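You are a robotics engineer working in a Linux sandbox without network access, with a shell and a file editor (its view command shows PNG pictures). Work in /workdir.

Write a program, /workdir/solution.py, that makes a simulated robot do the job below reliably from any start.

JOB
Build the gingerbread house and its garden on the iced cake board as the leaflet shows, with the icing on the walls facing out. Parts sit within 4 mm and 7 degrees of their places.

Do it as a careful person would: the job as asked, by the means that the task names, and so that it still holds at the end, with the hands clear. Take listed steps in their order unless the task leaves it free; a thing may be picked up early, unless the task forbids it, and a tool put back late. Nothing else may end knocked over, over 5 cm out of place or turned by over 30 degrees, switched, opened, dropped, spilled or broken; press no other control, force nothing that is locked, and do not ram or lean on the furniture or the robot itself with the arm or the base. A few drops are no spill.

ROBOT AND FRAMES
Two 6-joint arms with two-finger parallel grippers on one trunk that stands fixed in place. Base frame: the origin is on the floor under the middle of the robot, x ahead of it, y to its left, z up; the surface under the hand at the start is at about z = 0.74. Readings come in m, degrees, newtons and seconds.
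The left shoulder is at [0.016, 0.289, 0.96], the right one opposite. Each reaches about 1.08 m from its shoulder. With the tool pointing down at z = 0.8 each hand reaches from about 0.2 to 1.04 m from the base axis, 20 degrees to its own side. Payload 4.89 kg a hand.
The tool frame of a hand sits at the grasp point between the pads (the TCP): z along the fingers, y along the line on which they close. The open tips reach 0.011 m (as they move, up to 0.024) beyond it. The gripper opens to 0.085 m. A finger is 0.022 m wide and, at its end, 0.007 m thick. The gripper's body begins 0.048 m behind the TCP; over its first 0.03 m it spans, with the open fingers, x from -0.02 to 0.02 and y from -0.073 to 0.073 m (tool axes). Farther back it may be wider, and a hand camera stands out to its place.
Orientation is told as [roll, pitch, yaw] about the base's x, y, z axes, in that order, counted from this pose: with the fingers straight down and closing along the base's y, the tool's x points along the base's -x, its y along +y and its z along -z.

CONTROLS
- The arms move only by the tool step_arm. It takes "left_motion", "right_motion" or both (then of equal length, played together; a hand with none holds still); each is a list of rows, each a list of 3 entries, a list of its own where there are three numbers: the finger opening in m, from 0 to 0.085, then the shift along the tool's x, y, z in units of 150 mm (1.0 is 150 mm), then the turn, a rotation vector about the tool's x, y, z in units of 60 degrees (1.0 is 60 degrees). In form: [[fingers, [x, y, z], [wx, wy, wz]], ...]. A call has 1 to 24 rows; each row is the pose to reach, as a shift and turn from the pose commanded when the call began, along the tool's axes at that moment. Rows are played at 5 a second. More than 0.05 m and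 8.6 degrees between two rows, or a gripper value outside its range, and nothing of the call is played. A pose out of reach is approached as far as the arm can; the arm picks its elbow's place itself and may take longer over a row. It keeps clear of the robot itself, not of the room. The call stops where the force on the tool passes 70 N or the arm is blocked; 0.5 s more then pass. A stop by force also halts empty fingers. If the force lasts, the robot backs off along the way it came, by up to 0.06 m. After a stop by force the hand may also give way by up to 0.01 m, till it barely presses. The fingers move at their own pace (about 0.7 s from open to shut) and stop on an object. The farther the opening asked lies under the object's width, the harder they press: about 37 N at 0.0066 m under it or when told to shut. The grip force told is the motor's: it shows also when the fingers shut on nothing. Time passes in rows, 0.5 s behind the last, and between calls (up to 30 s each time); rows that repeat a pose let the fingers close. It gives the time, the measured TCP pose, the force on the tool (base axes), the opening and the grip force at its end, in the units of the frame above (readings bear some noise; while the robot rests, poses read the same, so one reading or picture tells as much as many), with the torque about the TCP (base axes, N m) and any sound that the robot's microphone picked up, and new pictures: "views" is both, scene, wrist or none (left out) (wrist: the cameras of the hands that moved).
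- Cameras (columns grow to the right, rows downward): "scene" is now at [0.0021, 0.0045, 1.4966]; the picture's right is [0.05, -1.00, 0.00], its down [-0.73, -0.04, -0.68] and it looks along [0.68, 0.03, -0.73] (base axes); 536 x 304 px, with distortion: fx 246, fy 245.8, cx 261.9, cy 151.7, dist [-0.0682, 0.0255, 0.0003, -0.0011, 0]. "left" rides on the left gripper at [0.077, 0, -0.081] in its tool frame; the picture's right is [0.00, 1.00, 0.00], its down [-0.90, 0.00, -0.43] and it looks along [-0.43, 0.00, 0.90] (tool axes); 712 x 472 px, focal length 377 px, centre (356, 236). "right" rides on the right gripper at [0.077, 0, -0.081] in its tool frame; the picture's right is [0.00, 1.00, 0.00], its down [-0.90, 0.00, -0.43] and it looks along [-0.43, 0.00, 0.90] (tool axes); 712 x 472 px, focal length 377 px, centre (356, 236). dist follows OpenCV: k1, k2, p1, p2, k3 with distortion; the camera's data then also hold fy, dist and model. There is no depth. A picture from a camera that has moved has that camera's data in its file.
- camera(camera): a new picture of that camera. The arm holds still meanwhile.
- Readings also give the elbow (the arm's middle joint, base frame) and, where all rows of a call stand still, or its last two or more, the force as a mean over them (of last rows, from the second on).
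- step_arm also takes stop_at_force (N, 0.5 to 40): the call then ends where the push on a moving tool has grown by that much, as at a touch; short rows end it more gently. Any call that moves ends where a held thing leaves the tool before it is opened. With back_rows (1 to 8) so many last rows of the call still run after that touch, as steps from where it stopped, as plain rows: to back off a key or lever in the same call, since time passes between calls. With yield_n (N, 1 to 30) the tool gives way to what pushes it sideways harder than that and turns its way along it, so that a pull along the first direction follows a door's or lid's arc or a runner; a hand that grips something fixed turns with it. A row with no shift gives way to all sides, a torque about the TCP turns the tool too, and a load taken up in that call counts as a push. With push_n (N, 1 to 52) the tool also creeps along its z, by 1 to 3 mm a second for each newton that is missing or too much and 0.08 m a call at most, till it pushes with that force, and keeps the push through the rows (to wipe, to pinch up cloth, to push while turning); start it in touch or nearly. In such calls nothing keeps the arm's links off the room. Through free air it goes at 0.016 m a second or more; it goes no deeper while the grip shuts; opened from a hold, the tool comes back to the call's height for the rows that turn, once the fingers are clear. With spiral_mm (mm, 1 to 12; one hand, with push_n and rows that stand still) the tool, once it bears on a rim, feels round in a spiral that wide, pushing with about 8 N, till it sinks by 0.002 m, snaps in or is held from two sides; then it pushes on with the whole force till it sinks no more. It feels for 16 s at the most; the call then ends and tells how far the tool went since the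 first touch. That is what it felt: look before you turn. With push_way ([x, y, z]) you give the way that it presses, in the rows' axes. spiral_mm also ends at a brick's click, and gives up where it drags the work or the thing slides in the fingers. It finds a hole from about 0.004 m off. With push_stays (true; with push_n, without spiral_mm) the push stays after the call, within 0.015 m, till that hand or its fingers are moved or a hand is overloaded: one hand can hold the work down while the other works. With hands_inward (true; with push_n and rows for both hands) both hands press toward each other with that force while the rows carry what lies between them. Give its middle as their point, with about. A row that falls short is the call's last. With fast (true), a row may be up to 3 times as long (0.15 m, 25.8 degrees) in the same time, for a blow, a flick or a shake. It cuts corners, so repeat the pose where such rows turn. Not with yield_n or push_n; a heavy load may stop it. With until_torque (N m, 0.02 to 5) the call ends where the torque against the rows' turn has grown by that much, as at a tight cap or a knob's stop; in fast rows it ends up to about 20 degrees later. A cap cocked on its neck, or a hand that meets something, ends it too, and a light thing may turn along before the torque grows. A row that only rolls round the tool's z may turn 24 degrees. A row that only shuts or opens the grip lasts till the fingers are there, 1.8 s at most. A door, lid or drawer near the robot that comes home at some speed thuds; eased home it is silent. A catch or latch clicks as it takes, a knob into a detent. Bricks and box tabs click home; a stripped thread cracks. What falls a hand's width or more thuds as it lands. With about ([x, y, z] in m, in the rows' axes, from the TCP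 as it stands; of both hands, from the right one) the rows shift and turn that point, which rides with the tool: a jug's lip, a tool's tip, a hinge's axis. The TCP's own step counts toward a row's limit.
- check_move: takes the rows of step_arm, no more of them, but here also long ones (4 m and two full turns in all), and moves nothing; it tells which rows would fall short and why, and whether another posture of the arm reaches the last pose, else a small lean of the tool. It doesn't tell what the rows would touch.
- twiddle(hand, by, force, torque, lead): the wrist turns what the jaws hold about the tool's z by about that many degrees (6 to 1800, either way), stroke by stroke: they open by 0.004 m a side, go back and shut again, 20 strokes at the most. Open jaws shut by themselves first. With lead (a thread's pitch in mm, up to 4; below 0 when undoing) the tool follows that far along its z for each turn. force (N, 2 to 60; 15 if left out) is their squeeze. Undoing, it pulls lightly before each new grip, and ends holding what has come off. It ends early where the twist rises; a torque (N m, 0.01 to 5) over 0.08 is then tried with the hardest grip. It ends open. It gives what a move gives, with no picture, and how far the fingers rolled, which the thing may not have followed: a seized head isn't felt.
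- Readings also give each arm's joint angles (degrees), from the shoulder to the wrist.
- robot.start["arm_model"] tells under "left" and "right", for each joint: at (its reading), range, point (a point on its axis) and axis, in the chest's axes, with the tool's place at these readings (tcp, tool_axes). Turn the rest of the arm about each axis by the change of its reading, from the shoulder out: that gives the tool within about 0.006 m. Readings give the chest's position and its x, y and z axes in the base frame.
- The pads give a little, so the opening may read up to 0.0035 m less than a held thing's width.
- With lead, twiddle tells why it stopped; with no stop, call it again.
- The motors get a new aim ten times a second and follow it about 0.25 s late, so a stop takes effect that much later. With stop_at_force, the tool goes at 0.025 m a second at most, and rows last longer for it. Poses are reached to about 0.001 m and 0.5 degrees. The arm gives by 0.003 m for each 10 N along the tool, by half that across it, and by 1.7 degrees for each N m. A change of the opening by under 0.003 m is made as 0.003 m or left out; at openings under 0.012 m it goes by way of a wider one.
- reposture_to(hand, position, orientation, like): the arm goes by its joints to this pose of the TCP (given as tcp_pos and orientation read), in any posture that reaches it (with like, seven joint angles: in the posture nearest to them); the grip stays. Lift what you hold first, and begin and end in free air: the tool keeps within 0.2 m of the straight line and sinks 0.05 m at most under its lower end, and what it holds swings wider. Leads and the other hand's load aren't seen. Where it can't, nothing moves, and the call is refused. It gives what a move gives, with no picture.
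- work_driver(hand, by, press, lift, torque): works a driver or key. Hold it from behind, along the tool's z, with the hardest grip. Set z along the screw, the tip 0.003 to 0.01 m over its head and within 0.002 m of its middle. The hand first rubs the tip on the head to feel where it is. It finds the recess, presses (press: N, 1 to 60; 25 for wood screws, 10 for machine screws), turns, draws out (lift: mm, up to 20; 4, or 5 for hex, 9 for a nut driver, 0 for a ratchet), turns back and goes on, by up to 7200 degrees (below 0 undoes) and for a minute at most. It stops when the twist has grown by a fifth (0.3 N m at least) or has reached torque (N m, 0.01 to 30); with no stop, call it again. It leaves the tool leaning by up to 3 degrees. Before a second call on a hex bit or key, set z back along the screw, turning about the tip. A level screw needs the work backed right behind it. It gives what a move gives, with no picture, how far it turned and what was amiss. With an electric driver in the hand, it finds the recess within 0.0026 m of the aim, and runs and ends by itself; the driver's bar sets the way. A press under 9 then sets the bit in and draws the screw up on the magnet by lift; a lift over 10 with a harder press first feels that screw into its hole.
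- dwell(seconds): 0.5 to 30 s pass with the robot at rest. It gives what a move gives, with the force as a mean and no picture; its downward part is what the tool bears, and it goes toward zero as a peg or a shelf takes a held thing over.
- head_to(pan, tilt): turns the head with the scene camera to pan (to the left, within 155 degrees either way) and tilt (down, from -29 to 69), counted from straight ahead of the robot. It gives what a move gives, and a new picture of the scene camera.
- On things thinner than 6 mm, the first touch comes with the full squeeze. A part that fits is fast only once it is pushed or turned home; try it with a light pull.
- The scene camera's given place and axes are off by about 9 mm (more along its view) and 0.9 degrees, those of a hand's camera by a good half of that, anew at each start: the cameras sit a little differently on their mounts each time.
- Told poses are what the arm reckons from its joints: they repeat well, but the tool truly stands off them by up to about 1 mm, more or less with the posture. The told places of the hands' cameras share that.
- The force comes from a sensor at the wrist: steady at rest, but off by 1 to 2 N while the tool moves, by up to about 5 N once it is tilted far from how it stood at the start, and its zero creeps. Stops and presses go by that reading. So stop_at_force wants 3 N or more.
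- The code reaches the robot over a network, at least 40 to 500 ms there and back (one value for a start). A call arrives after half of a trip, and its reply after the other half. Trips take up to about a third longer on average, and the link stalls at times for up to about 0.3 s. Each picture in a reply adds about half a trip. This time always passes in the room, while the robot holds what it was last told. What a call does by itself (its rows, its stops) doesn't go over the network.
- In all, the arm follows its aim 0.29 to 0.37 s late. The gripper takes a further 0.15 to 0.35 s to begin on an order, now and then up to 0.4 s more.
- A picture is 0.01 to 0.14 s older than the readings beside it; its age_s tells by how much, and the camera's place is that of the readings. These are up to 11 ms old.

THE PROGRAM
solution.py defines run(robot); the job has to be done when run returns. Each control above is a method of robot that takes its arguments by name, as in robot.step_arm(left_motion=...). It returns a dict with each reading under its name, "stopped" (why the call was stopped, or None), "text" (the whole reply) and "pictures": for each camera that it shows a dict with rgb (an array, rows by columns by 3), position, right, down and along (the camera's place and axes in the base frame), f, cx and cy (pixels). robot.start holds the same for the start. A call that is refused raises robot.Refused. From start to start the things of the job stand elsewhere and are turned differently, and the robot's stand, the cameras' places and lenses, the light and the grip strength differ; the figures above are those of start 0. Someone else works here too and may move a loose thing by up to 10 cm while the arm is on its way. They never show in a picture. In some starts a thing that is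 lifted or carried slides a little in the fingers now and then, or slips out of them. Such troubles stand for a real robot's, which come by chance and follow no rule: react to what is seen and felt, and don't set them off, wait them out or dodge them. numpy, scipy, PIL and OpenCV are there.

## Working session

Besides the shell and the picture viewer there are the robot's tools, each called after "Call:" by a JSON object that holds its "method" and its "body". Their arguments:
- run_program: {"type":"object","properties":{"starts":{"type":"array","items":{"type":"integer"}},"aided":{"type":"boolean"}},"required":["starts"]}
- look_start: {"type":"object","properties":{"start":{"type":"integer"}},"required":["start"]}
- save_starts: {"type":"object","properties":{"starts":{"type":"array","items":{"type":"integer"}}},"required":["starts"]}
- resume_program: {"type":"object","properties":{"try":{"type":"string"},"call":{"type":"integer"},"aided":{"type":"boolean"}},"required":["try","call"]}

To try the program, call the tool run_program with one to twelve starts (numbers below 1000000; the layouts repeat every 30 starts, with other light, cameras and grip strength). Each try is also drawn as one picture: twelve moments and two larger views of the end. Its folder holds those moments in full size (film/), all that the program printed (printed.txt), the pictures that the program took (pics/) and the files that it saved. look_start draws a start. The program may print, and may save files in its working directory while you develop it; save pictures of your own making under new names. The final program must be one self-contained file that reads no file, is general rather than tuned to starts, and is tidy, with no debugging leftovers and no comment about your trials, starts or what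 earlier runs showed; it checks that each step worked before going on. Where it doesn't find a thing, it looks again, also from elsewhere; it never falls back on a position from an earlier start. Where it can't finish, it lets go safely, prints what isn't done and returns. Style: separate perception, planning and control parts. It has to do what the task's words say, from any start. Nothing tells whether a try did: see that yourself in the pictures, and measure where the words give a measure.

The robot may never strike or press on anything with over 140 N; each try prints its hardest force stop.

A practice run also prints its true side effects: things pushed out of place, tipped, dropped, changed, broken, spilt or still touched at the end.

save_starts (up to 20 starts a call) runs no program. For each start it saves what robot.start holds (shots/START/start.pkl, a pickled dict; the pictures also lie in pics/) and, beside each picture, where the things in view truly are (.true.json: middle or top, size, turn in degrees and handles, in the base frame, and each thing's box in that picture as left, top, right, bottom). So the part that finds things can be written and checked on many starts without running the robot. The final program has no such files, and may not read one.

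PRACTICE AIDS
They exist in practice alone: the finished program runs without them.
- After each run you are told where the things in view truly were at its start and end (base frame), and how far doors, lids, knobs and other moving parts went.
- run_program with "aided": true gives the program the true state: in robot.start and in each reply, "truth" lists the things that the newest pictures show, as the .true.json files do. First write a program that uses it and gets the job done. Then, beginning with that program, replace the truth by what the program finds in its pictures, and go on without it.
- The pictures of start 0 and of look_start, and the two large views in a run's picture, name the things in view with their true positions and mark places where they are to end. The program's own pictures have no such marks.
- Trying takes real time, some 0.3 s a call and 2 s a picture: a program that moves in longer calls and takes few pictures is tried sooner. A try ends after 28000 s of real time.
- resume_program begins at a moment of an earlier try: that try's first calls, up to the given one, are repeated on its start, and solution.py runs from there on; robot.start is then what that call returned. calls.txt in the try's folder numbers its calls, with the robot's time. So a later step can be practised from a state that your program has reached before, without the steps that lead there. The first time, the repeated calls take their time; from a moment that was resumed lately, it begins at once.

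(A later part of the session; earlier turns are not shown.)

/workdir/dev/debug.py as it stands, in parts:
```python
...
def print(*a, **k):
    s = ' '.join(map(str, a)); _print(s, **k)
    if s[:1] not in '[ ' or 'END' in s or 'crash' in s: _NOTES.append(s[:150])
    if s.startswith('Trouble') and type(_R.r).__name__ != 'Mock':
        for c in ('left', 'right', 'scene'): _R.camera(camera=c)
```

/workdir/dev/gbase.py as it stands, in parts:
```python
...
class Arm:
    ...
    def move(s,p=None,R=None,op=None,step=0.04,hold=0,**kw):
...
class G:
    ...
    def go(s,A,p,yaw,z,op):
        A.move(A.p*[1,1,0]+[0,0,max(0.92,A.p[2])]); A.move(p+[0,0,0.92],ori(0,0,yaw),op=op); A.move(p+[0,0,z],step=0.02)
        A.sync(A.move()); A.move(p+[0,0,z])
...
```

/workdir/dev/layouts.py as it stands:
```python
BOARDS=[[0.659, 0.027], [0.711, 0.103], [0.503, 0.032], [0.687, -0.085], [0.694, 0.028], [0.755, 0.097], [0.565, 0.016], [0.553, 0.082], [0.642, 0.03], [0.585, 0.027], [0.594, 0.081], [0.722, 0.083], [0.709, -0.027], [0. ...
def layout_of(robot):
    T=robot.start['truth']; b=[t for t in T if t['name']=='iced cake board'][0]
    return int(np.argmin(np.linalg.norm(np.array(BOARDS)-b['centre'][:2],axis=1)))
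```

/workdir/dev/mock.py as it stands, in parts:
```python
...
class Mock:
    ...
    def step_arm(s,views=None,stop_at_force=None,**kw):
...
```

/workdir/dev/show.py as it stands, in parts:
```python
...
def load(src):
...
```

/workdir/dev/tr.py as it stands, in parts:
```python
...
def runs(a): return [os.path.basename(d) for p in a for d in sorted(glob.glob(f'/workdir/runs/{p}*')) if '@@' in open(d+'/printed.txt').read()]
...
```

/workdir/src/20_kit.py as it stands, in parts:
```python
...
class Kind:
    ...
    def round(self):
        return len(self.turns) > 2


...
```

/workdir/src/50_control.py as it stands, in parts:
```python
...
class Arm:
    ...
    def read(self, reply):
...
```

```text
truly, at the end (base frame, m): iced cake board middle [0.503, 0.032, 0.752], turned -89.0 degrees; side wall middle [0.481, 0.373, 0.781], turned -87.0 degrees; side wall middle [0.531, 0.376, 0.781], turned -87.0 degrees; door gable middle [0.591, 0.38, 0.799], turned -87.0 degrees; window gable middle [0.651, 0.383, 0.799], turned -87.0 degrees; roof panel middle [0.409, 0.368, 0.761], turned -86.0 degrees; roof panel middle [0.472, -0.349, 0.761], turned -87.0 degrees; chocolate ridge bar middle [0.586, 0.262, 0.763], turned -62.0 degrees; gumdrop middle [0.545, -0.33, 0.777], turned -90.0 degrees; gumdrop middle [0.545, -0.18, 0.777], turned -90.0 degrees; gumdrop middle [0.545, -0.28, 0.777], turned -90.0 degrees; wafer chimney middle [0.545, -0.229, 0.786], turned -86.0 degrees; swirl lollipop middle [0.546, -0.38, 0.794], turned -90.0 degrees; low tree half middle [0.61, -0.195, 0.78], turned -90.0 degrees; tall tree half middle [0.66, -0.195, 0.789], turned -90.0 degrees; low tree half middle [0.61, -0.28, 0.78], turned -90.0 degrees
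                                                                                                                                                                                                                                                                                                                                            
                                                                                                                                                                                                                                                                                                                                                                                                                                                                                                                    
                                                                                                                                                                                                                                                                                                                                                                                                                                                                                                                    
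                                                                                                                                                                                                                                                                                                                                                                                                                                                                                                                    
                                                                                                                                                                                                                                                                                                                                                                                                                                                                                                                    

2 4.5 {}
right 110 stops 0.0 F [0.  0.  0.1 0.6 2.5] w [20.5, 20.5, 20.5, 20.5, 20.5]
left 110 stops 1.0 F [0.  0.  0.7 2.1 2.9] w [21.6, 21.6, 21.2, 21.2, 21.2]

start 3: the program ran to its end; ended at 891 s after 670 calls; force stops 0; side effects: house roof is still touched; house chimney is still touched; picture: runs/020_start3/film.png
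truly, at the start (base frame, m): iced cake board middle [0.687, -0.085, 0.752], turned 90.0 degrees; side wall middle [0.623, 0.286, 0.781], turned -93.0 degrees; side wall middle [0.673, 0.284, 0.781], turned -93.0 degrees; door gable middle [0.733, 0.281, 0.799], turned -93.0 degrees; window gable middle [0.793, 0.278, 0.799], turned -93.0 degrees; roof panel middle [0.55, 0.29, 0.761], turned -93.0 degrees; roof panel middle [0.596, -0.435, 0.761], turned -176.0 degrees; chocolate ridge bar middle [0.567, 0.158, 0.763], turned -62.0 degrees; gumdrop middle [0.695, -0.43, 0.777], turned -90.0 degrees; gumdrop middle [0.695, -0.28, 0.777], turned -90.0 degrees; gumdrop middle [0.695, -0.38, 0.777], turned -90.0 degrees; wafer chimney middle [0.695, -0.33, 0.785], turned -90.0 degrees; swirl lollipop middle [0.696, -0.48, 0.794], turned -90.0 degrees; low tree half middle [0.76, -0.295, 0.78], turned -90.0 degrees; tall tree half middle [0.81, -0.295, 0.789], turned -90.0 degrees; low tree half middle [0.76, -0.38, 0.78], turned -90.0 degrees
truly, at the end (base frame, m): iced cake board middle [0.687, -0.085, 0.752], turned 90.0 degrees; side wall middle [0.623, 0.286, 0.781], turned -93.0 degrees; side wall middle [0.673, 0.284, 0.781], turned -93.0 degrees; door gable middle [0.733, 0.281, 0.799], turned -93.0 degrees; window gable middle [0.793, 0.278, 0.799], turned -93.0 degrees; roof panel middle [0.551, 0.29, 0.761], turned -93.0 degrees; roof panel middle [0.596, -0.435, 0.761], turned -176.0 degrees; chocolate ridge bar middle [0.567, 0.158, 0.763], turned -62.0 degrees; gumdrop middle [0.695, -0.43, 0.777], turned -90.0 degrees; gumdrop middle [0.695, -0.28, 0.777], turned -90.0 degrees; gumdrop middle [0.695, -0.38, 0.777], turned -90.0 degrees; wafer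 chimney middle [0.695, -0.33, 0.786], turned -86.0 degrees; swirl lollipop middle [0.697, -0.48, 0.794], turned -90.0 degrees; low tree half middle [0.76, -0.295, 0.78], turned -90.0 degrees; tall tree half middle [0.81, -0.295, 0.789], turned -90.0 degrees; low tree half middle [0.76, -0.38, 0.78], turned -90.0 degrees
                                                                                                                                                                                                                                                                                                                                             
                                                                                                                                                                                                                                                                                                                                                                                                                                                                                                                    
                                                                                                                                                                                                                                                                                                                                                                                                                                                                                                                    
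                                                                                                                                                                                                                                                                                                                                                                                                                                                                                                                    
                                                                                                                                                                                                                                                                                                                                                                                                                                                                                                                    

3 14 {}
right 110 stops 0.0 F [0.  0.  0.1 2.4 3.4] w [20.4, 20.4, 20.4, 20.4, 20.4]
left 110 stops 0.0 F [0.5 1.1 2.  3.1 3.3] w [21.6, 21.6, 21.6, 21.6, 21.6]

start 4: the program ran to its end; ended at 981 s after 670 calls; force stops 0; side effects: house roof broken; house chimney is still touched; picture: runs/020_start4/film.png
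truly, at the start (base frame, m): iced cake board middle [0.694, 0.028, 0.752], turned 0.0 degrees; side wall middle [0.632, 0.382, 0.781], turned -90.0 degrees; side wall middle [0.682, 0.382, 0.781], turned -90.0 degrees; door gable middle [0.742, 0.382, 0.799], turned -90.0 degrees; window gable middle [0.802, 0.381, 0.799], turned -90.0 degrees; roof panel middle [0.553, 0.48, 0.761], turned 77.0 degrees; roof panel middle [0.59, -0.28, 0.761], turned -90.0 degrees; chocolate ridge bar middle [0.699, 0.271, 0.763], turned -91.0 degrees; gumdrop middle [0.695, -0.33, 0.777], turned -90.0 degrees; gumdrop middle [0.695, -0.18, 0.777], turned -90.0 degrees; gumdrop middle [0.695, -0.28, 0.777], turned -90.0 degrees; wafer chimney middle [0.695, -0.23, 0.785], turned -90.0 degrees; swirl lollipop middle [0.696, -0.38, 0.794], turned -90.0 degrees; low tree half middle [0.76, -0.195, 0.78], turned -90.0 degrees; tall tree half middle [0.81, -0.195, 0.789], turned -90.0 degrees; low tree half middle [0.76, -0.28, 0.78], turned -90.0 degrees
truly, at the end (base frame, m): iced cake board middle [0.694, 0.028, 0.752], turned 0.0 degrees; side wall middle [0.632, 0.382, 0.781], turned -90.0 degrees; side wall middle [0.682, 0.382, 0.781], turned -90.0 degrees; door gable middle [0.742, 0.382, 0.799], turned -90.0 degrees; window gable middle [0.802, 0.381, 0.799], turned -90.0 degrees; roof panel middle [0.556, 0.492, 0.759], turned 76.0 degrees; roof panel middle [0.59, -0.28, 0.761], turned -90.0 degrees; chocolate ridge bar middle [0.699, 0.271, 0.763], turned -91.0 degrees; gumdrop middle [0.695, -0.33, 0.777], turned -90.0 degrees; gumdrop middle [0.695, -0.18, 0.777], turned -90.0 degrees; gumdrop middle [0.695, -0.28, 0.777], turned -90.0 degrees; wafer chimney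 middle [0.695, -0.23, 0.786], turned -86.0 degrees; swirl lollipop middle [0.697, -0.38, 0.794], turned -90.0 degrees; low tree half middle [0.76, -0.195, 0.78], turned -90.0 degrees; tall tree half middle [0.81, -0.195, 0.789], turned -90.0 degrees; low tree half middle [0.76, -0.28, 0.78], turned -90.0 degrees
                                                                                                                                                                                                                                                                                                                                            
                                                                                                                                                                                                                                                                                                                                                                                                                                                                                                                    
                                                                                                                                                                                                                                                                                                                                                                                                                                                                                                                    
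                                                                                                                                                                                                                                                                                                                                                                                                                                                                                                                    
                                                                                                                                                                                                                                                                                                                                                                                                                                                                                                                    

4 7.5 {}
right 110 stops 0.0 F [0.  0.  0.1 2.3 3.3] w [20.4, 20.4, 20.4, 20.4, 20.4]
left 110 stops 1.0 F [0.  0.  0.1 2.3 3.2] w [21.6, 20.9, 20.9, 20.9, 20.9]

start 5: the program ran to its end; ended at 946 s after 670 calls; force stops 0; side effects: house chimney is still touched; picture: runs/020_start5/film.png
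truly, at the start (base frame, m): iced cake board middle [0.755, 0.097, 0.752], turned -99.0 degrees; side wall middle [0.672, 0.453, 0.781], turned -85.0 degrees; side wall middle [0.722, 0.457, 0.781], turned -85.0 degrees; door gable middle [0.782, 0.463, 0.799], turned -85.0 degrees; window gable middle [0.841, 0.468, 0.799], turned -85.0 degrees; roof panel middle [0.599, 0.447, 0.761], turned -85.0 degrees; roof panel middle [0.641, -0.199, 0.761], turned -69.0 degrees; chocolate ridge bar middle [0.799, 0.34, 0.763], turned -76.0 degrees; gumdrop middle [0.745, -0.13, 0.777], turned -90.0 degrees; gumdrop middle [0.745, -0.23, 0.777], turned -90.0 degrees; wafer chimney middle [0.745, -0.18, 0.785], turned -90.0 degrees; swirl lollipop middle [0.746, -0.33, 0.794], turned -90.0 degrees; low tree half middle [0.81, -0.145, 0.78], turned -90.0 degrees; tall tree half middle [0.86, -0.145, 0.789], turned -90.0 degrees; low tree half middle [0.81, -0.23, 0.78], turned -90.0 degrees; tall tree half middle [0.86, -0.23, 0.789], turned -90.0 degrees
truly, at the end (base frame, m): iced cake board middle [0.755, 0.097, 0.752], turned -99.0 degrees; side wall middle [0.672, 0.453, 0.781], turned -85.0 degrees; side wall middle [0.722, 0.457, 0.781], turned -85.0 degrees; door gable middle [0.782, 0.463, 0.799], turned -85.0 degrees; window gable middle [0.841, 0.468, 0.799], turned -85.0 degrees; roof panel middle [0.598, 0.447, 0.761], turned -85.0 degrees; roof panel middle [0.641, -0.199, 0.761], turned -69.0 degrees; chocolate ridge bar middle [0.799, 0.34, 0.763], turned -76.0 degrees; gumdrop middle [0.745, -0.28, 0.777], turned -90.0 degrees; gumdrop middle [0.745, -0.13, 0.777], turned -90.0 degrees; gumdrop middle [0.745, -0.23, 0.777], turned -90.0 degrees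; wafer chimney middle [0.745, -0.181, 0.786], turned -86.0 degrees; swirl lollipop middle [0.746, -0.33, 0.794], turned -90.0 degrees; low tree half middle [0.81, -0.145, 0.78], turned -90.0 degrees; tall tree half middle [0.86, -0.145, 0.789], turned -90.0 degrees; low tree half middle [0.81, -0.23, 0.78], turned -90.0 degrees
                                                                                                                                                                                                                                                                                                                                            
                                                                                                                                                                                                                                                                                                                                                                                                                                                                                                                    
                                                                                                                                                                                                                                                                                                                                                                                                                                                                                                                    
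                                                                                                                                                                                                                                                                                                                                                                                                                                                                                                                    
                                                                                                                                                                                                                                                                                                                                                                                                                                                                                                                    

5 4.5 {}
right 110 stops 0.0 F [0.  0.  0.1 0.8 2.6] w [20.4, 20.4, 20.4, 20.4, 20.4]
left 110 stops 1.0 F [0.  0.  0.6 2.3 3.1] w [21.6, 21.6, 21.1, 21.1, 21.1]

start 100: the program ran to its end; ended at 972 s after 670 calls; force stops 0; side effects: house roof is still touched; house chimney is still touched; picture: runs/020_start100/film.png
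truly, at the start (base frame, m): iced cake board middle [0.594, 0.081, 0.752], turned -84.0 degrees; side wall middle [0.54, 0.425, 0.781], turned -90.0 degrees; side wall middle [0.59, 0.425, 0.781], turned -90.0 degrees; door gable middle [0.65, 0.425, 0.799], turned -90.0 degrees; window gable middle [0.71, 0.425, 0.799], turned -90.0 degrees; roof panel middle [0.455, 0.455, 0.761], turned 95.0 degrees; roof panel middle [0.49, -0.23, 0.761], turned -90.0 degrees; chocolate ridge bar middle [0.565, 0.3, 0.763], turned -90.0 degrees; gumdrop middle [0.595, -0.28, 0.777], turned -90.0 degrees; gumdrop middle [0.595, -0.13, 0.777], turned -90.0 degrees; gumdrop middle [0.595, -0.23, 0.777], turned -90.0 degrees; wafer chimney middle [0.595, -0.18, 0.785], turned -90.0 degrees; swirl lollipop middle [0.596, -0.33, 0.794], turned -90.0 degrees; low tree half middle [0.66, -0.145, 0.78], turned -90.0 degrees; tall tree half middle [0.71, -0.145, 0.789], turned -90.0 degrees; low tree half middle [0.66, -0.23, 0.78], turned -90.0 degrees
truly, at the end (base frame, m): iced cake board middle [0.594, 0.081, 0.752], turned -84.0 degrees; side wall middle [0.54, 0.425, 0.781], turned -90.0 degrees; side wall middle [0.59, 0.425, 0.781], turned -90.0 degrees; door gable middle [0.65, 0.425, 0.799], turned -90.0 degrees; window gable middle [0.71, 0.425, 0.799], turned -90.0 degrees; roof panel middle [0.455, 0.456, 0.761], turned 95.0 degrees; roof panel middle [0.49, -0.23, 0.761], turned -90.0 degrees; chocolate ridge bar middle [0.565, 0.3, 0.763], turned -90.0 degrees; gumdrop middle [0.595, -0.28, 0.777], turned -90.0 degrees; gumdrop middle [0.595, -0.13, 0.777], turned -90.0 degrees; gumdrop middle [0.595, -0.23, 0.777], turned -90.0 degrees; wafer chimney middle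 [0.595, -0.18, 0.786], turned -86.0 degrees; swirl lollipop middle [0.597, -0.33, 0.794], turned -90.0 degrees; low tree half middle [0.66, -0.145, 0.78], turned -90.0 degrees; tall tree half middle [0.71, -0.145, 0.789], turned -90.0 degrees; low tree half middle [0.66, -0.23, 0.78], turned -90.0 degrees
                                                                                                                                                                                                                                                                                                                                           
                                                                                                                                                                                                                                                                                                                                                                                                                                                                                                                    
                                                                                                                                                                                                                                                                                                                                                                                                                                                                                                                    
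                                                                                                                                                                                                                                                                                                                                                                                                                                                                                                                    
                                                                                                                                                                                                                                                                                                                                                                                                                                                                                                                    

10 7.5 {}
right 110 stops 0.0 F [0.  0.  0.1 2.1 2.8] w [20.5, 20.5, 20.5, 20.5, 20.5]
left 110 stops 1.0 F [0.  0.  0.1 1.4 2.5] w [21.7, 21.1, 21.1, 21.1, 21.1]

start 101: the program ran to its end; ended at 912 s after 670 calls; force stops 0; side effects: house roof is still touched; house chimney is still touched; picture: runs/020_start101/film.png
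truly, at the start (base frame, m): iced cake board middle [0.722, 0.083, 0.752], turned -170.0 degrees; side wall middle [0.69, 0.425, 0.781], turned -90.0 degrees; side wall middle [0.74, 0.425, 0.781], turned -90.0 degrees; door gable middle [0.8, 0.425, 0.799], turned -90.0 degrees; window gable middle [0.86, 0.425, 0.799], turned -90.0 degrees; roof panel middle [0.586, 0.484, 0.761], turned -177.0 degrees; roof panel middle [0.64, -0.23, 0.761], turned -90.0 degrees; chocolate ridge bar middle [0.677, 0.305, 0.763], turned -83.0 degrees; gumdrop middle [0.745, -0.28, 0.777], turned -90.0 degrees; gumdrop middle [0.745, -0.13, 0.777], turned -90.0 degrees; gumdrop middle [0.745, -0.23, 0.777], turned -90.0 degrees; wafer chimney middle [0.745, -0.18, 0.785], turned -90.0 degrees; swirl lollipop middle [0.746, -0.33, 0.794], turned -90.0 degrees; low tree half middle [0.81, -0.145, 0.78], turned -90.0 degrees; tall tree half middle [0.86, -0.145, 0.789], turned -90.0 degrees; low tree half middle [0.81, -0.23, 0.78], turned -90.0 degrees
truly, at the end (base frame, m): iced cake board middle [0.722, 0.083, 0.752], turned -170.0 degrees; side wall middle [0.69, 0.425, 0.781], turned -90.0 degrees; side wall middle [0.74, 0.425, 0.781], turned -90.0 degrees; door gable middle [0.8, 0.425, 0.799], turned -90.0 degrees; window gable middle [0.86, 0.425, 0.799], turned -90.0 degrees; roof panel middle [0.586, 0.484, 0.761], turned -177.0 degrees; roof panel middle [0.64, -0.23, 0.761], turned -90.0 degrees; chocolate ridge bar middle [0.677, 0.305, 0.763], turned -83.0 degrees; gumdrop middle [0.745, -0.28, 0.777], turned -90.0 degrees; gumdrop middle [0.745, -0.13, 0.777], turned -90.0 degrees; gumdrop middle [0.745, -0.23, 0.777], turned -90.0 degrees; wafer chimney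 middle [0.745, -0.18, 0.785], turned -86.0 degrees; swirl lollipop middle [0.746, -0.33, 0.794], turned -90.0 degrees; low tree half middle [0.81, -0.145, 0.78], turned -90.0 degrees; tall tree half middle [0.86, -0.145, 0.789], turned -90.0 degrees; low tree half middle [0.81, -0.23, 0.78], turned -90.0 degrees
                                                                                                                                                                                                                                                                                                                                           
                                                                                                                                                                                                                                                                                                                                                                                                                                                                                                                    
                                                                                                                                                                                                                                                                                                                                                                                                                                                                                                                    
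                                                                                                                                                                                                                                                                                                                                                                                                                                                                                                                    
                                                                                                                                                                                                                                                                                                                                                                                                                                                                                                                    

11 4.5 {}
right 110 stops 0.0 F [0.  0.  0.1 0.6 2.6] w [20.5, 20.5, 20.5, 20.5, 20.5]
left 110 stops 0.0 F [0.3 0.8 2.  2.7 3.1] w [21.6, 21.6, 21.6, 21.6, 21.6]

start 102: the program ran to its end; ended at 667 s after 433 calls; force stops 0; side effects: house chimney broken; house roof is still touched; picture: runs/020_start102/film.png
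truly, at the start (base frame, m): iced cake board middle [0.709, -0.027, 0.752], turned -91.0 degrees; side wall middle [0.64, 0.325, 0.781], turned -90.0 degrees; side wall middle [0.69, 0.325, 0.781], turned -90.0 degrees; door gable middle [0.75, 0.325, 0.799], turned -90.0 degrees; window gable middle [0.81, 0.325, 0.799], turned -90.0 degrees; roof panel middle [0.567, 0.325, 0.761], turned -90.0 degrees; roof panel middle [0.59, -0.33, 0.761], turned -90.0 degrees; chocolate ridge bar middle [0.665, 0.2, 0.763], turned -90.0 degrees; gumdrop middle [0.695, -0.38, 0.777], turned -90.0 degrees; gumdrop middle [0.695, -0.23, 0.777], turned -90.0 degrees; gumdrop middle [0.695, -0.33, 0.777], turned -90.0 degrees; wafer chimney middle [0.695, -0.28, 0.785], turned -90.0 degrees; swirl lollipop middle [0.696, -0.43, 0.794], turned -90.0 degrees; low tree half middle [0.76, -0.245, 0.78], turned -90.0 degrees; tall tree half middle [0.81, -0.245, 0.789], turned -90.0 degrees; low tree half middle [0.76, -0.33, 0.78], turned -90.0 degrees
truly, at the end (base frame, m): iced cake board middle [0.709, -0.027, 0.752], turned -91.0 degrees; side wall middle [0.64, 0.325, 0.781], turned -90.0 degrees; side wall middle [0.69, 0.325, 0.781], turned -90.0 degrees; door gable middle [0.75, 0.325, 0.799], turned -90.0 degrees; window gable middle [0.81, 0.325, 0.799], turned -90.0 degrees; roof panel middle [0.567, 0.325, 0.761], turned -90.0 degrees; roof panel middle [0.59, -0.33, 0.761], turned -90.0 degrees; chocolate ridge bar middle [0.665, 0.2, 0.763], turned -90.0 degrees; gumdrop middle [0.695, -0.38, 0.777], turned -90.0 degrees; gumdrop middle [0.695, -0.23, 0.777], turned -90.0 degrees; gumdrop middle [0.695, -0.33, 0.777], turned -90.0 degrees; wafer chimney middle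 [-8.205, 12.197, -59.977], turned -86.0 degrees; swirl lollipop middle [0.696, -0.43, 0.794], turned -90.0 degrees; low tree half middle [0.76, -0.245, 0.78], turned -90.0 degrees; tall tree half middle [0.81, -0.245, 0.789], turned -90.0 degrees; low tree half middle [0.76, -0.33, 0.78], turned -90.0 degrees
                                                                                                                                                                                                                                                     
                                                                                                                                                                                                                                                                                                                                                                                                                                                                                                                    
                                                                                                                                                                                                                                                                                                                                                                                                                                                                                                                    
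                                                                                                                                                                                                                                                                                                                                                                                                                                                                                                                    
                                                                                                                                                                                                                                                                                                                                                                                                                                                                                                                    

12 14 {'right': (30, [None, None, 'crash'], (34.63, 34.4, 0.95, 20.4, 0.0, 0, [0.0, 0.0, 0.0]))}
right 31 stops 0.0 F [0.  0.  0.2 3.  3.7] w [20.4, 20.4, 20.4, 20.4, 20.4]
left 110 stops 0.0 F [0.7 1.1 2.1 3.  3.3] w [21.6, 21.6, 21.6, 21.6, 21.6]

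start 103: the program ran to its end; ended at 938 s after 670 calls; force stops 0; side effects: house roof is still touched; house chimney is still touched; picture: runs/020_start103/film.png
truly, at the start (base frame, m): iced cake board middle [0.575, 0.037, 0.752], turned -177.0 degrees; side wall middle [0.517, 0.361, 0.781], turned -90.0 degrees; side wall middle [0.567, 0.362, 0.781], turned -90.0 degrees; door gable middle [0.627, 0.362, 0.799], turned -90.0 degrees; window gable middle [0.687, 0.362, 0.799], turned -90.0 degrees; roof panel middle [0.425, 0.387, 0.761], turned -61.0 degrees; roof panel middle [0.49, -0.28, 0.761], turned -90.0 degrees; chocolate ridge bar middle [0.62, 0.23, 0.763], turned -89.0 degrees; gumdrop middle [0.595, -0.33, 0.777], turned -90.0 degrees; gumdrop middle [0.595, -0.18, 0.777], turned -90.0 degrees; gumdrop middle [0.595, -0.28, 0.777], turned -90.0 degrees; wafer chimney middle [0.595, -0.23, 0.785], turned -90.0 degrees; swirl lollipop middle [0.596, -0.38, 0.794], turned -90.0 degrees; low tree half middle [0.66, -0.195, 0.78], turned -90.0 degrees; tall tree half middle [0.71, -0.195, 0.789], turned -90.0 degrees; low tree half middle [0.66, -0.28, 0.78], turned -90.0 degrees
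truly, at the end (base frame, m): iced cake board middle [0.575, 0.037, 0.752], turned -177.0 degrees; side wall middle [0.517, 0.361, 0.781], turned -90.0 degrees; side wall middle [0.567, 0.362, 0.781], turned -90.0 degrees; door gable middle [0.627, 0.362, 0.799], turned -90.0 degrees; window gable middle [0.687, 0.362, 0.799], turned -90.0 degrees; roof panel middle [0.427, 0.388, 0.761], turned -62.0 degrees; roof panel middle [0.49, -0.28, 0.761], turned -90.0 degrees; chocolate ridge bar middle [0.62, 0.23, 0.763], turned -89.0 degrees; gumdrop middle [0.595, -0.33, 0.777], turned -90.0 degrees; gumdrop middle [0.595, -0.18, 0.777], turned -90.0 degrees; gumdrop middle [0.595, -0.28, 0.777], turned -90.0 degrees; wafer chimney middle [0.595, -0.229, 0.785], turned -86.0 degrees; swirl lollipop middle [0.596, -0.38, 0.794], turned -90.0 degrees; low tree half middle [0.66, -0.195, 0.78], turned -90.0 degrees; tall tree half middle [0.71, -0.195, 0.789], turned -90.0 degrees; low tree half middle [0.66, -0.28, 0.78], turned -90.0 degrees
                                                                                                                                                                                                                                                                                                                                           
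                                                                                                                                                                                                                                                                                                                                                                                                                                                                                                                    
                                                                                                                                                                                                                                                                                                                                                                                                                                                                                                                    
                                                                                                                                                                                                                                                                                                                                                                                                                                                                                                                    
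                                                                                                                                                                                                                                                                                                                                                                                                                                                                                                                    

13 7.5 {}
right 110 stops 0.0 F [0.  0.  0.1 1.1 2.9] w [20.3, 20.3, 20.3, 20.3, 20.3]
left 110 stops 0.0 F [0.5 0.9 2.  2.7 3.3] w [21.5, 21.5, 21.5, 21.5, 21.5]

start 104: the program ran to its end; ended at 940 s after 670 calls; force stops 0; side effects: house roof broken; house chimney is still touched; picture: runs/020_start104/film.png
truly, at the start (base frame, m): iced cake board middle [0.624, 0.058, 0.752], turned 177.0 degrees; side wall middle [0.57, 0.434, 0.781], turned -89.0 degrees; side wall middle [0.62, 0.434, 0.781], turned -89.0 degrees; door gable middle [0.68, 0.435, 0.799], turned -89.0 degrees; window gable middle [0.74, 0.435, 0.799], turned -89.0 degrees; roof panel middle [0.462, 0.42, 0.761], turned -78.0 degrees; roof panel middle [0.545, -0.214, 0.761], turned 1.0 degrees; chocolate ridge bar middle [0.597, 0.309, 0.763], turned -89.0 degrees; gumdrop middle [0.645, -0.28, 0.777], turned -90.0 degrees; gumdrop middle [0.645, -0.13, 0.777], turned -90.0 degrees; gumdrop middle [0.645, -0.23, 0.777], turned -90.0 degrees; wafer chimney middle [0.645, -0.18, 0.785], turned -90.0 degrees; swirl lollipop middle [0.646, -0.33, 0.794], turned -90.0 degrees; low tree half middle [0.71, -0.145, 0.78], turned -90.0 degrees; tall tree half middle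 [0.76, -0.145, 0.789], turned -90.0 degrees; low tree half middle [0.71, -0.23, 0.78], turned -90.0 degrees
truly, at the end (base frame, m): iced cake board middle [0.624, 0.058, 0.752], turned 177.0 degrees; side wall middle [0.57, 0.434, 0.781], turned -89.0 degrees; side wall middle [0.62, 0.434, 0.781], turned -89.0 degrees; door gable middle [0.68, 0.435, 0.799], turned -89.0 degrees; window gable middle [0.74, 0.435, 0.799], turned -89.0 degrees; roof panel middle [0.462, 0.42, 0.761], turned -78.0 degrees; roof panel middle [0.545, -0.214, 0.761], turned 1.0 degrees; chocolate ridge bar middle [0.597, 0.309, 0.763], turned -89.0 degrees; gumdrop middle [0.645, -0.28, 0.777], turned -90.0 degrees; gumdrop middle [0.645, -0.13, 0.777], turned -90.0 degrees; gumdrop middle [0.645, -0.23, 0.777], turned -90.0 degrees; wafer chimney middle [0.645, -0.18, 0.786], turned -87.0 degrees; swirl lollipop middle [0.647, -0.33, 0.794], turned -90.0 degrees; low tree half middle [0.71, -0.145, 0.78], turned -90.0 degrees; tall tree half middle [0.76, -0.145, 0.789], turned -90.0 degrees; low tree half middle [0.71, -0.23, 0.78], turned -90.0 degrees
                                                                                                                                                                                                                                                                                                                                           
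                                                                                                                                                                                                                                                                                                                                                                                                                                                                                                                    
                                                                                                                                                                                                                                                                                                                                                                                                                                                                                                                    
                                                                                                                                                                                                                                                                                                                                                                                                                                                                                                                    
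                                                                                                                                                                                                                                                                                                                                                                                                                                                                                                                    

14 4.5 {}
right 110 stops 0.0 F [0.  0.  0.1 2.6 3.1] w [20.4, 20.4, 20.4, 20.4, 20.4]
left 110 stops 1.0 F [0.  0.  0.1 1.1 3.2] w [21.6, 21.1, 21.1, 21.1, 21.1]

start 105: the program ran to its end; ended at 1173 s after 670 calls; force stops 0; side effects: house roof is still touched; house chimney is still touched; picture: runs/020_start105/film.png
truly, at the start (base frame, m): iced cake board middle [0.55, -0.024, 0.752], turned -89.0 degrees; side wall middle [0.54, 0.328, 0.781], turned -92.0 degrees; side wall middle [0.59, 0.327, 0.781], turned -92.0 degrees; door gable middle [0.65, 0.325, 0.799], turned -92.0 degrees; window gable middle [0.71, 0.323, 0.799], turned -92.0 degrees; roof panel middle [0.472, 0.424, 0.761], turned 88.0 degrees; roof panel middle [0.507, -0.294, 0.761], turned -105.0 degrees; chocolate ridge bar middle [0.493, 0.192, 0.763], turned 64.0 degrees; gumdrop middle [0.595, -0.38, 0.777], turned -90.0 degrees; gumdrop middle [0.595, -0.23, 0.777], turned -90.0 degrees; gumdrop middle [0.595, -0.33, 0.777], turned -90.0 degrees; wafer chimney middle [0.595, -0.28, 0.785], turned -90.0 degrees; swirl lollipop middle [0.596, -0.43, 0.794], turned -90.0 degrees; low tree half middle [0.66, -0.245, 0.78], turned -90.0 degrees; tall tree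 half middle [0.71, -0.245, 0.789], turned -90.0 degrees; low tree half middle [0.66, -0.33, 0.78], turned -90.0 degrees
truly, at the end (base frame, m): iced cake board middle [0.55, -0.024, 0.752], turned -89.0 degrees; side wall middle [0.54, 0.328, 0.781], turned -92.0 degrees; side wall middle [0.59, 0.327, 0.781], turned -92.0 degrees; door gable middle [0.65, 0.325, 0.799], turned -92.0 degrees; window gable middle [0.71, 0.323, 0.799], turned -92.0 degrees; roof panel middle [0.472, 0.427, 0.761], turned 88.0 degrees; roof panel middle [0.484, -0.364, 0.761], turned -105.0 degrees; chocolate ridge bar middle [0.493, 0.192, 0.763], turned 64.0 degrees; gumdrop middle [0.595, -0.38, 0.777], turned -90.0 degrees; gumdrop middle [0.595, -0.23, 0.777], turned -90.0 degrees; gumdrop middle [0.595, -0.33, 0.777], turned -90.0 degrees; wafer chimney middle [0.595, -0.281, 0.786], turned -87.0 degrees; swirl lollipop middle [0.597, -0.43, 0.794], turned -90.0 degrees; low tree half middle [0.66, -0.245, 0.78], turned -90.0 degrees; tall tree half middle [0.71, -0.245, 0.789], turned -90.0 degrees; low tree half middle [0.66, -0.33, 0.78], turned -90.0 degrees
                                                                                                                                                                                                                                                                                                                                            
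                                                                                                                                                                                                                                                                                                                                                                                                                                                                                                                    
                                                                                                                                                                                                                                                                                                                                                                                                                                                                                                                    
                                                                                                                                                                                                                                                                                                                                                                                                                                                                                                                    
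                                                                                                                                                                                                                                                                                                                                                                                                                                                                                                                    

15 14 {}
right 110 stops 0.0 F [0.  0.  0.1 1.6 2.1] w [20.5, 20.5, 20.5, 20.5, 20.5]
left 110 stops 1.0 F [0.  0.4 1.2 1.9 2.5] w [21.8, 21.5, 21.5, 21.5, 21.5]
```

```bash
cd /workdir; cat > /tmp/a.py <<'E'
import glob,numpy as np
for d in sorted(glob.glob('runs/020*')):
    t=open(d+'/printed.txt').read(); D=eval([l for l in t.splitlines() if l.startswith('@@')][0][2:])
    print(d)
    for h in D:
        dt=np.array([x[7] for x in D[h]]); print('  ',h,'dt',np.percentile(dt,[0,25,50,75,90,100]).round(2))
        for k,x in enumerate(D[h]):
            if x[5] or (len(D[h])<110 and k==len(D[h])-1):
                for y in D[h][max(0,k-2):k+3]: print('       ',y[:7],round(y[7],2))
E
python /tmp/a.py; head -30 runs/020_start4/calls.txt
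```

```text
runs/020_start0
   right dt [1.5  1.7  1.7  1.7  1.81 2.1 ]
   left dt [1.5 1.7 1.7 1.7 1.9 2.1]
runs/020_start1
   right dt [1.5 1.7 1.7 1.8 1.8 2.2]
   left dt [1.5 1.7 1.7 1.8 1.8 2. ]
runs/020_start100
   right dt [1.4 1.6 1.6 1.6 1.6 2. ]
   left dt [1.4 1.6 1.6 1.6 1.6 2.3]
        (29.29, 29.1, 0.59, 21.7, 1.5, 0, [0.4, -0.2, 0.2]) 1.6
        (29.77, 29.5, 0.65, 21.7, 2.1, 0, [0.6, -0.2, 0.1]) 1.8
        (29.56, 29.1, -0.11, 20.8, 0.0, 1, [0.6, -0.1, 0.1]) 2.3
        (29.15, 28.8, 0.7, 21.1, 0.4, 0, [0.4, -0.2, -0.1]) 1.6
        (29.77, 30.1, -0.35, 21.1, 0.3, 0, [0.9, -0.1, 0.2]) 1.4
runs/020_start101
   right dt [1.3 1.4 1.5 1.5 1.6 2. ]
   left dt [1.3 1.4 1.5 1.5 1.6 1.9]
runs/020_start102
   right dt [1.4 1.6 1.7 1.8 2.  2.3]
        (35.22, 35.2, 0.4, 20.4, 0.0, 0, [-0.3, -0.4, 0.1]) 1.7
        (35.16, 35.2, -0.56, 20.4, 0.0, 0, [0.0, -0.1, 0.3]) 1.6
        (34.63, 34.4, 0.95, 20.4, 0.0, 0, [0.0, 0.0, 0.0]) 2.3
   left dt [1.4 1.6 1.7 1.7 1.9 2.1]
runs/020_start103
   right dt [1.3 1.5 1.5 1.6 1.6 1.7]
   left dt [1.3 1.5 1.5 1.6 1.6 1.9]
runs/020_start104
   right dt [1.3 1.4 1.5 1.6 1.6 1.9]
   left dt [1.3  1.43 1.6  1.6  1.6  2.  ]
        (26.23, 26.4, 0.7, 21.6, 1.7, 0, [0.5, 0.9, 0.2]) 1.5
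        (26.62, 26.4, 0.41, 21.6, 3.2, 0, [0.4, 0.6, 0.3]) 1.5
        (26.78, 27.1, -0.15, 29.3, 0.1, 1, [0.2, 0.5, 0.2]) 1.9
        (26.16, 26.4, 0.63, 20.4, 0.1, 0, [0.3, 0.3, 0.5]) 1.3
        (26.86, 27.1, -0.39, 20.4, 0.1, 0, [0.1, 0.0, 0.5]) 1.5
runs/020_start105
   right dt [1.6 1.8 1.9 1.9 2.1 2.3]
   left dt [1.6 1.8 1.9 2.  2.1 2.7]
        (36.22, 36.5, 0.81, 21.8, 2.3, 0, [0.4, 0.4, -1.0]) 2.0
        (36.28, 36.5, -0.19, 21.8, 1.9, 0, [0.2, 0.5, -0.7]) 2.0
        (35.88, 36.5, 0.5, 21.1, 0.7, 1, [-0.3, 0.7, -0.6]) 2.7
        (35.97, 36.5, -0.66, 21.8, 0.1, 0, [0.2, 0.5, -0.6]) 1.9
        (35.66, 35.5, 0.42, 21.1, 0.9, 0, [-0.4, 0.5, -0.5]) 1.8
runs/020_start2
   right dt [1.3 1.4 1.6 1.6 1.6 1.7]
   left dt [1.3 1.4 1.6 1.6 1.6 2. ]
        (26.86, 27.4, -0.56, 21.6, 0.8, 0, [0.1, -0.2, 0.8]) 1.6
        (26.66, 26.6, -0.91, 21.6, 2.2, 0, [-0.4, -0.2, 0.5]) 1.6
        (26.6, 26.3, 0.42, 28.4, 1.6, 1, [-0.5, -0.2, 0.7]) 1.8
        (26.22, 25.9, -0.24, 21.2, 1.2, 0, [-0.4, -0.9, 0.6]) 1.7
        (26.67, 27.4, 0.52, 21.2, 0.7, 0, [-0.2, -0.5, 0.1]) 1.6
runs/020_start3
   right dt [1.3 1.4 1.5 1.5 1.6 1.8]
   left dt [1.4 1.4 1.5 1.5 1.6 1.7]
runs/020_start4
   right dt [1.4 1.6 1.6 1.6 1.6 2. ]
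   left dt [1.4 1.6 1.6 1.6 1.7 2.1]
        (29.52, 29.3, 0.45, 21.6, 1.6, 0, [0.1, 0.1, 0.2]) 1.6
        (29.4, 29.5, -0.0, 21.6, 2.6, 0, [0.0, -0.1, -0.1]) 1.4
        (29.55, 29.3, 0.26, 29.3, 0.2, 1, [0.1, 0.1, -0.1]) 2.1
        (29.16, 28.8, -0.26, 20.9, 0.1, 0, [0.1, -0.2, -0.4]) 1.6
        (29.63, 30.0, -0.03, 21.1, 0.1, 0, [0.1, -0.2, -0.1]) 1.6
runs/020_start5
   right dt [1.3 1.4 1.6 1.6 1.6 1.6]
   left dt [1.3 1.4 1.6 1.6 1.6 2.4]
        (26.79, 26.4, -0.74, 21.6, 0.9, 0, [0.4, 0.2, 0.1]) 1.6
        (26.15, 26.8, -0.68, 21.6, 2.3, 0, [0.4, 0.1, -0.1]) 1.6
        (26.54, 26.4, -0.1, 26.4, 1.6, 1, [-0.3, -0.4, 0.3]) 2.4
        (26.84, 27.1, -0.66, 21.1, 0.5, 0, [0.2, 0.4, 0.3]) 1.6
        (26.25, 26.0, -0.39, 21.1, 0.1, 0, [-0.4, -0.1, 0.5]) 1.6
1 1.6 s step_arm
2 3.9 s step_arm
3 5.9 s step_arm
4 6.9 s step_arm
5 7.9 s step_arm
6 8.9 s step_arm
7 11.7 s step_arm
8 13.9 s step_arm
9 14.9 s step_arm
10 15.9 s step_arm
11 17.5 s step_arm
12 18.7 s step_arm
13 20.3 s step_arm
14 22.0 s step_arm
15 23.2 s step_arm
16 24.8 s step_arm
17 26.4 s step_arm
18 27.6 s step_arm
19 29.2 s step_arm
20 30.9 s step_arm
21 32.1 s step_arm
22 33.7 s step_arm
23 35.3 s step_arm
24 36.5 s step_arm
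25 38.1 s step_arm
26 39.7 s step_arm
27 40.9 s step_arm
28 42.6 s step_arm
29 44.2 s step_arm
30 45.4 s step_arm
```

```bash
cd /workdir; export OMP_NUM_THREADS=1 OPENBLAS_NUM_THREADS=1; cat > /tmp/a.py <<'E'
import sys; sys.argv=sys.argv[:1]; __name__='x'
exec(open('/workdir/dev/tr.py').read())
tot=0
for r in runs(['014','015','016','017','018']):
    log,SN,get=load(r); last={'left':85,'right':85}; lastw=dict(last); rows=[]; t=0
    for n,name,kw,o in log:
        dt=o.get('time_s',t)-t; t=o.get('time_s',t)
        if name!='step_arm': continue
        for h in last:
            if h+'_motion' in kw:
                ask=kw[h+'_motion'][0][0]*1000
                if ask<last[h]-1 and np.abs(kw[h+'_motion'][0][1]).max()<1e-6 and kw[h+'_motion'][1]<=3:
                    rows.append((n,h,round(lastw[h],1),round(ask,2),round(o[h+'_opening']*1000,1),o[h+'_gripper_force'],o.get('heard'),bool(o['stopped']),round(dt,1)))
                last[h]=ask; lastw[h]=o[h+'_opening']*1000
    if not rows: continue
    m=np.median([x[-1] for x in rows]); tot+=len(rows)
    for x in rows:
        if x[6] or x[7] or x[-1]>m+0.55: print(r,m,x)
print(tot)
E
python /tmp/a.py
```

```text
016_start108 1.9 (106, 'left', 29.9, 14.85, 15.8, 3.4, None, False, 2.7)
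017_start116 1.6 (235, 'right', 31.3, 15.85, 18.5, 2.3, None, True, 2.1)
017_start117 1.9 (162, 'right', 35.2, 19.85, 19.6, 0.1, 'crash', False, 3.0)
018_start134 1.6 (168, 'left', 36.4, 20.85, 27.1, 1.8, None, True, 2.1)
018_start136 1.6 (191, 'right', 35.2, 19.85, 20.4, 0.1, 'crash', False, 2.4)
999
```

```bash
cd /workdir; cat > dev/g9.py <<'E'

def run(robot):
    g=G(robot); n=layout_of(robot)
    p,y=g.get('gumdrop',1); g.go(g.R,p,y+90 if y<0 else y-90,0.80,0.04); g.R.move(p+[0,0,0.783])
    def call(h,w,rows=2): return robot.step_arm(**{h+'_motion':[[w/1000,[0,0,0],[0,0,0]]]*rows})
    def s(o,h): return f"{o[h+'_opening']*1000:.1f}/{o[h+'_gripper_force']}"+'S'*bool(o['stopped'])
    h='right'
    for a in (27,26,25,24.5,24,23.5,23,22.5,22,21,20,19,17,12,0):
        o0=call(h,38); o=call(h,a); o2=robot.dwell(seconds=1.5); print('stand',a,s(o,h),s(o2,h),round(o['time_s']-o0['time_s'],1))
    for st in (0.4,1,1.6,2.2):
        call(h,38); print('contact steps',st,[(round(a,1),s(call(h,a),h)) for a in np.arange(25.6,25.6-6.1*st,-st).tolist()])
    call(h,38)
    h='left'
    for st in (0.3,0.6,0.9,1.2,1.4,1.6,2,2.5):
        o=call(h,50); print('free abs',st,s(o,h),[s(call(h,50-k*st),h) for k in range(1,8)])
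        o=call(h,60); o=call(h,50); L=[s(o,h)]
        for k in range(5): o=call(h,o['left_opening']*1000-st); L.append(s(o,h))
        print('free rel',st,L); call(h,60)
E
cat dev/gbase.py dev/layouts.py dev/g9.py > solution.py; python -c "import solution"
```

```text
(no output)
```

Call:
{"method": "run_program", "body": {"starts": [4], "aided": true}}

```text
start 4: the program ran to its end; ended at 320 s after 212 calls; force stops 0; side effects: house gumdrop green broken; picture: runs/021_start4/film.png
truly, at the start (base frame, m): iced cake board middle [0.694, 0.028, 0.752], turned 0.0 degrees; side wall middle [0.632, 0.382, 0.781], turned -90.0 degrees; side wall middle [0.682, 0.382, 0.781], turned -90.0 degrees; door gable middle [0.742, 0.382, 0.799], turned -90.0 degrees; window gable middle [0.802, 0.381, 0.799], turned -90.0 degrees; roof panel middle [0.553, 0.48, 0.761], turned 77.0 degrees; roof panel middle [0.59, -0.28, 0.761], turned -90.0 degrees; chocolate ridge bar middle [0.699, 0.271, 0.763], turned -91.0 degrees; gumdrop middle [0.695, -0.33, 0.777], turned -90.0 degrees; gumdrop middle [0.695, -0.18, 0.777], turned -90.0 degrees; gumdrop middle [0.695, -0.28, 0.777], turned -90.0 degrees; wafer chimney middle [0.695, -0.23, 0.785], turned -90.0 degrees; swirl lollipop middle [0.696, -0.38, 0.794], turned -90.0 degrees; low tree half middle [0.76, -0.195, 0.78], turned -90.0 degrees; tall tree half middle [0.81, -0.195, 0.789], turned -90.0 degrees; low tree half middle [0.76, -0.28, 0.78], turned -90.0 degrees
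truly, at the end (base frame, m): iced cake board middle [0.694, 0.028, 0.752], turned 0.0 degrees; side wall middle [0.632, 0.382, 0.781], turned -90.0 degrees; side wall middle [0.682, 0.382, 0.781], turned -90.0 degrees; door gable middle [0.742, 0.382, 0.799], turned -90.0 degrees; window gable middle [0.802, 0.381, 0.799], turned -90.0 degrees; roof panel middle [0.553, 0.48, 0.761], turned 77.0 degrees; roof panel middle [0.59, -0.28, 0.761], turned -90.0 degrees; chocolate ridge bar middle [0.699, 0.271, 0.763], turned -91.0 degrees; gumdrop middle [0.695, -0.33, 0.777], turned -90.0 degrees; gumdrop middle [0.695, -0.18, 0.777], turned -90.0 degrees; gumdrop middle [0.695, -0.279, 0.777], turned -90.0 degrees; wafer chimney middle [0.695, -0.23, 0.785], turned -90.0 degrees; swirl lollipop middle [0.697, -0.38, 0.794], turned -90.0 degrees; low tree half middle [0.76, -0.195, 0.78], turned -90.0 degrees; tall tree half middle [0.81, -0.195, 0.789], turned -90.0 degrees; low tree half middle [0.76, -0.28, 0.78], turned -90.0 degrees
/0.0 1.6
stand 23.5 23.3/0.1 23.3/0.0 1.6
stand 23 23.3/0.1 23.3/0.0 1.6
stand 22.5 22.3/0.0 22.3/0.1 1.8
stand 22 22.3/0.1 22.3/0.1 1.6
stand 21 21.1/0.0 21.1/0.1 1.6
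stand 20 20.4/0.0 20.4/0.0 1.6
stand 19 19.2/0.1 19.2/0.0 1.6
stand 17 17.3/0.0 17.3/0.0 1.9
stand 12 15.6/21.5 15.6/22.0 2.1
stand 0 12.0/42.5 11.5/42.9 1.9
contact steps 0.4 [(25.6, '25.9/0.1'), (25.2, '25.9/0.3'), (24.8, '25.9/0.6'), (24.4, '23.3/0.1'), (24.0, '23.3/0.1'), (23.6, '23.3/0.0'), (23.2, '23.3/0.1')]
contact steps 1 [(25.6, '25.9/0.1'), (24.6, '25.9/0.0'), (23.6, '23.3/0.0'), (22.6, '23.3/0.1'), (21.6, '19.9/0.1'), (20.6, '19.9/0.2'), (19.6, '19.9/0.1')]
contact steps 1.6 [(25.6, '25.9/0.1'), (24.0, '23.3/0.1'), (22.4, '23.3/0.0'), (20.8, '19.9/0.1'), (19.2, '19.9/0.0'), (17.6, '17.3/0.1'), (16.0, '14.9/0.2')]
contact steps 2.2 [(25.6, '25.9/0.0'), (23.4, '23.3/0.2'), (21.2, '19.9/0.2'), (19.0, '19.9/0.0'), (16.8, '17.3/0.1'), (14.6, '13.9/0.1'), (12.4, '12.5/3.8')]
free abs 0.3 50.4/0.1 ['50.4/0.1', '50.4/0.0', '50.4/0.0', '50.4/0.0', '50.4/0.0', '47.3/0.1', '47.3/0.1']
free rel 0.3 ['50.4/0.1', '50.4/0.1', '50.4/0.0', '50.4/0.1', '50.4/0.0', '50.4/0.0']
free abs 0.6 50.4/0.0 ['50.4/0.0', '50.4/0.1', '47.3/0.1', '47.3/0.1', '47.3/0.1', '47.3/0.0', '47.3/0.1']
free rel 0.6 ['50.4/0.0', '50.4/0.1', '50.4/0.1', '50.4/0.1', '50.4/0.0', '50.4/0.1']
free abs 0.9 50.4/0.1 ['50.4/0.1', '47.3/0.1', '47.3/0.1', '47.3/0.1', '47.3/0.0', '44.4/0.0', '44.4/0.0']
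free rel 0.9 ['50.4/0.1', '50.4/0.0', '50.4/0.1', '50.4/0.0', '50.4/0.1', '50.4/0.0']
free abs 1.2 50.4/0.2 ['50.4/0.0', '47.3/0.0', '47.3/0.1', '44.4/0.0', '44.4/0.0', '44.4/0.0', '41.3/0.2']
free rel 1.2 ['50.4/0.0', '50.4/0.0', '50.4/0.1', '50.4/0.1', '50.4/0.2', '50.4/0.2']
free abs 1.4 50.4/0.1 ['50.4/0.3', '47.3/0.0', '47.3/0.1', '44.4/0.0', '44.4/0.1', '41.3/0.0', '41.3/0.0']
free rel 1.4 ['49.9/0.1', '49.9/0.0', '49.9/0.0', '49.9/0.0', '49.9/0.0', '49.9/0.0']
free abs 1.6 49.9/0.1 ['49.9/0.0', '47.3/0.0', '43.9/0.0', '43.9/0.0', '41.3/0.1', '41.3/0.0', '37.9/0.1']
free rel 1.6 ['49.9/0.0', '49.9/0.0', '49.9/0.1', '49.9/0.2', '49.9/0.1', '49.9/0.0']
free abs 2 49.9/0.1 ['47.3/0.1', '47.3/0.0', '43.9/0.1', '41.3/0.0', '41.3/0.1', '37.9/0.1', '35.3/0.0']
free rel 2 ['49.9/0.1', '47.3/0.1', '47.3/0.1', '47.3/0.1', '47.3/0.0', '47.3/0.1']
free abs 2.5 49.9/0.0 ['47.3/0.1', '43.9/0.1', '43.9/0.0', '40.1/0.1', '37.2/0.0', '34.1/0.1', '34.1/0.0']
free rel 2.5 ['49.9/0.0', '46.8/0.1', '43.9/0.1', '40.8/0.1', '37.9/0.2', '34.8/0.2']
```

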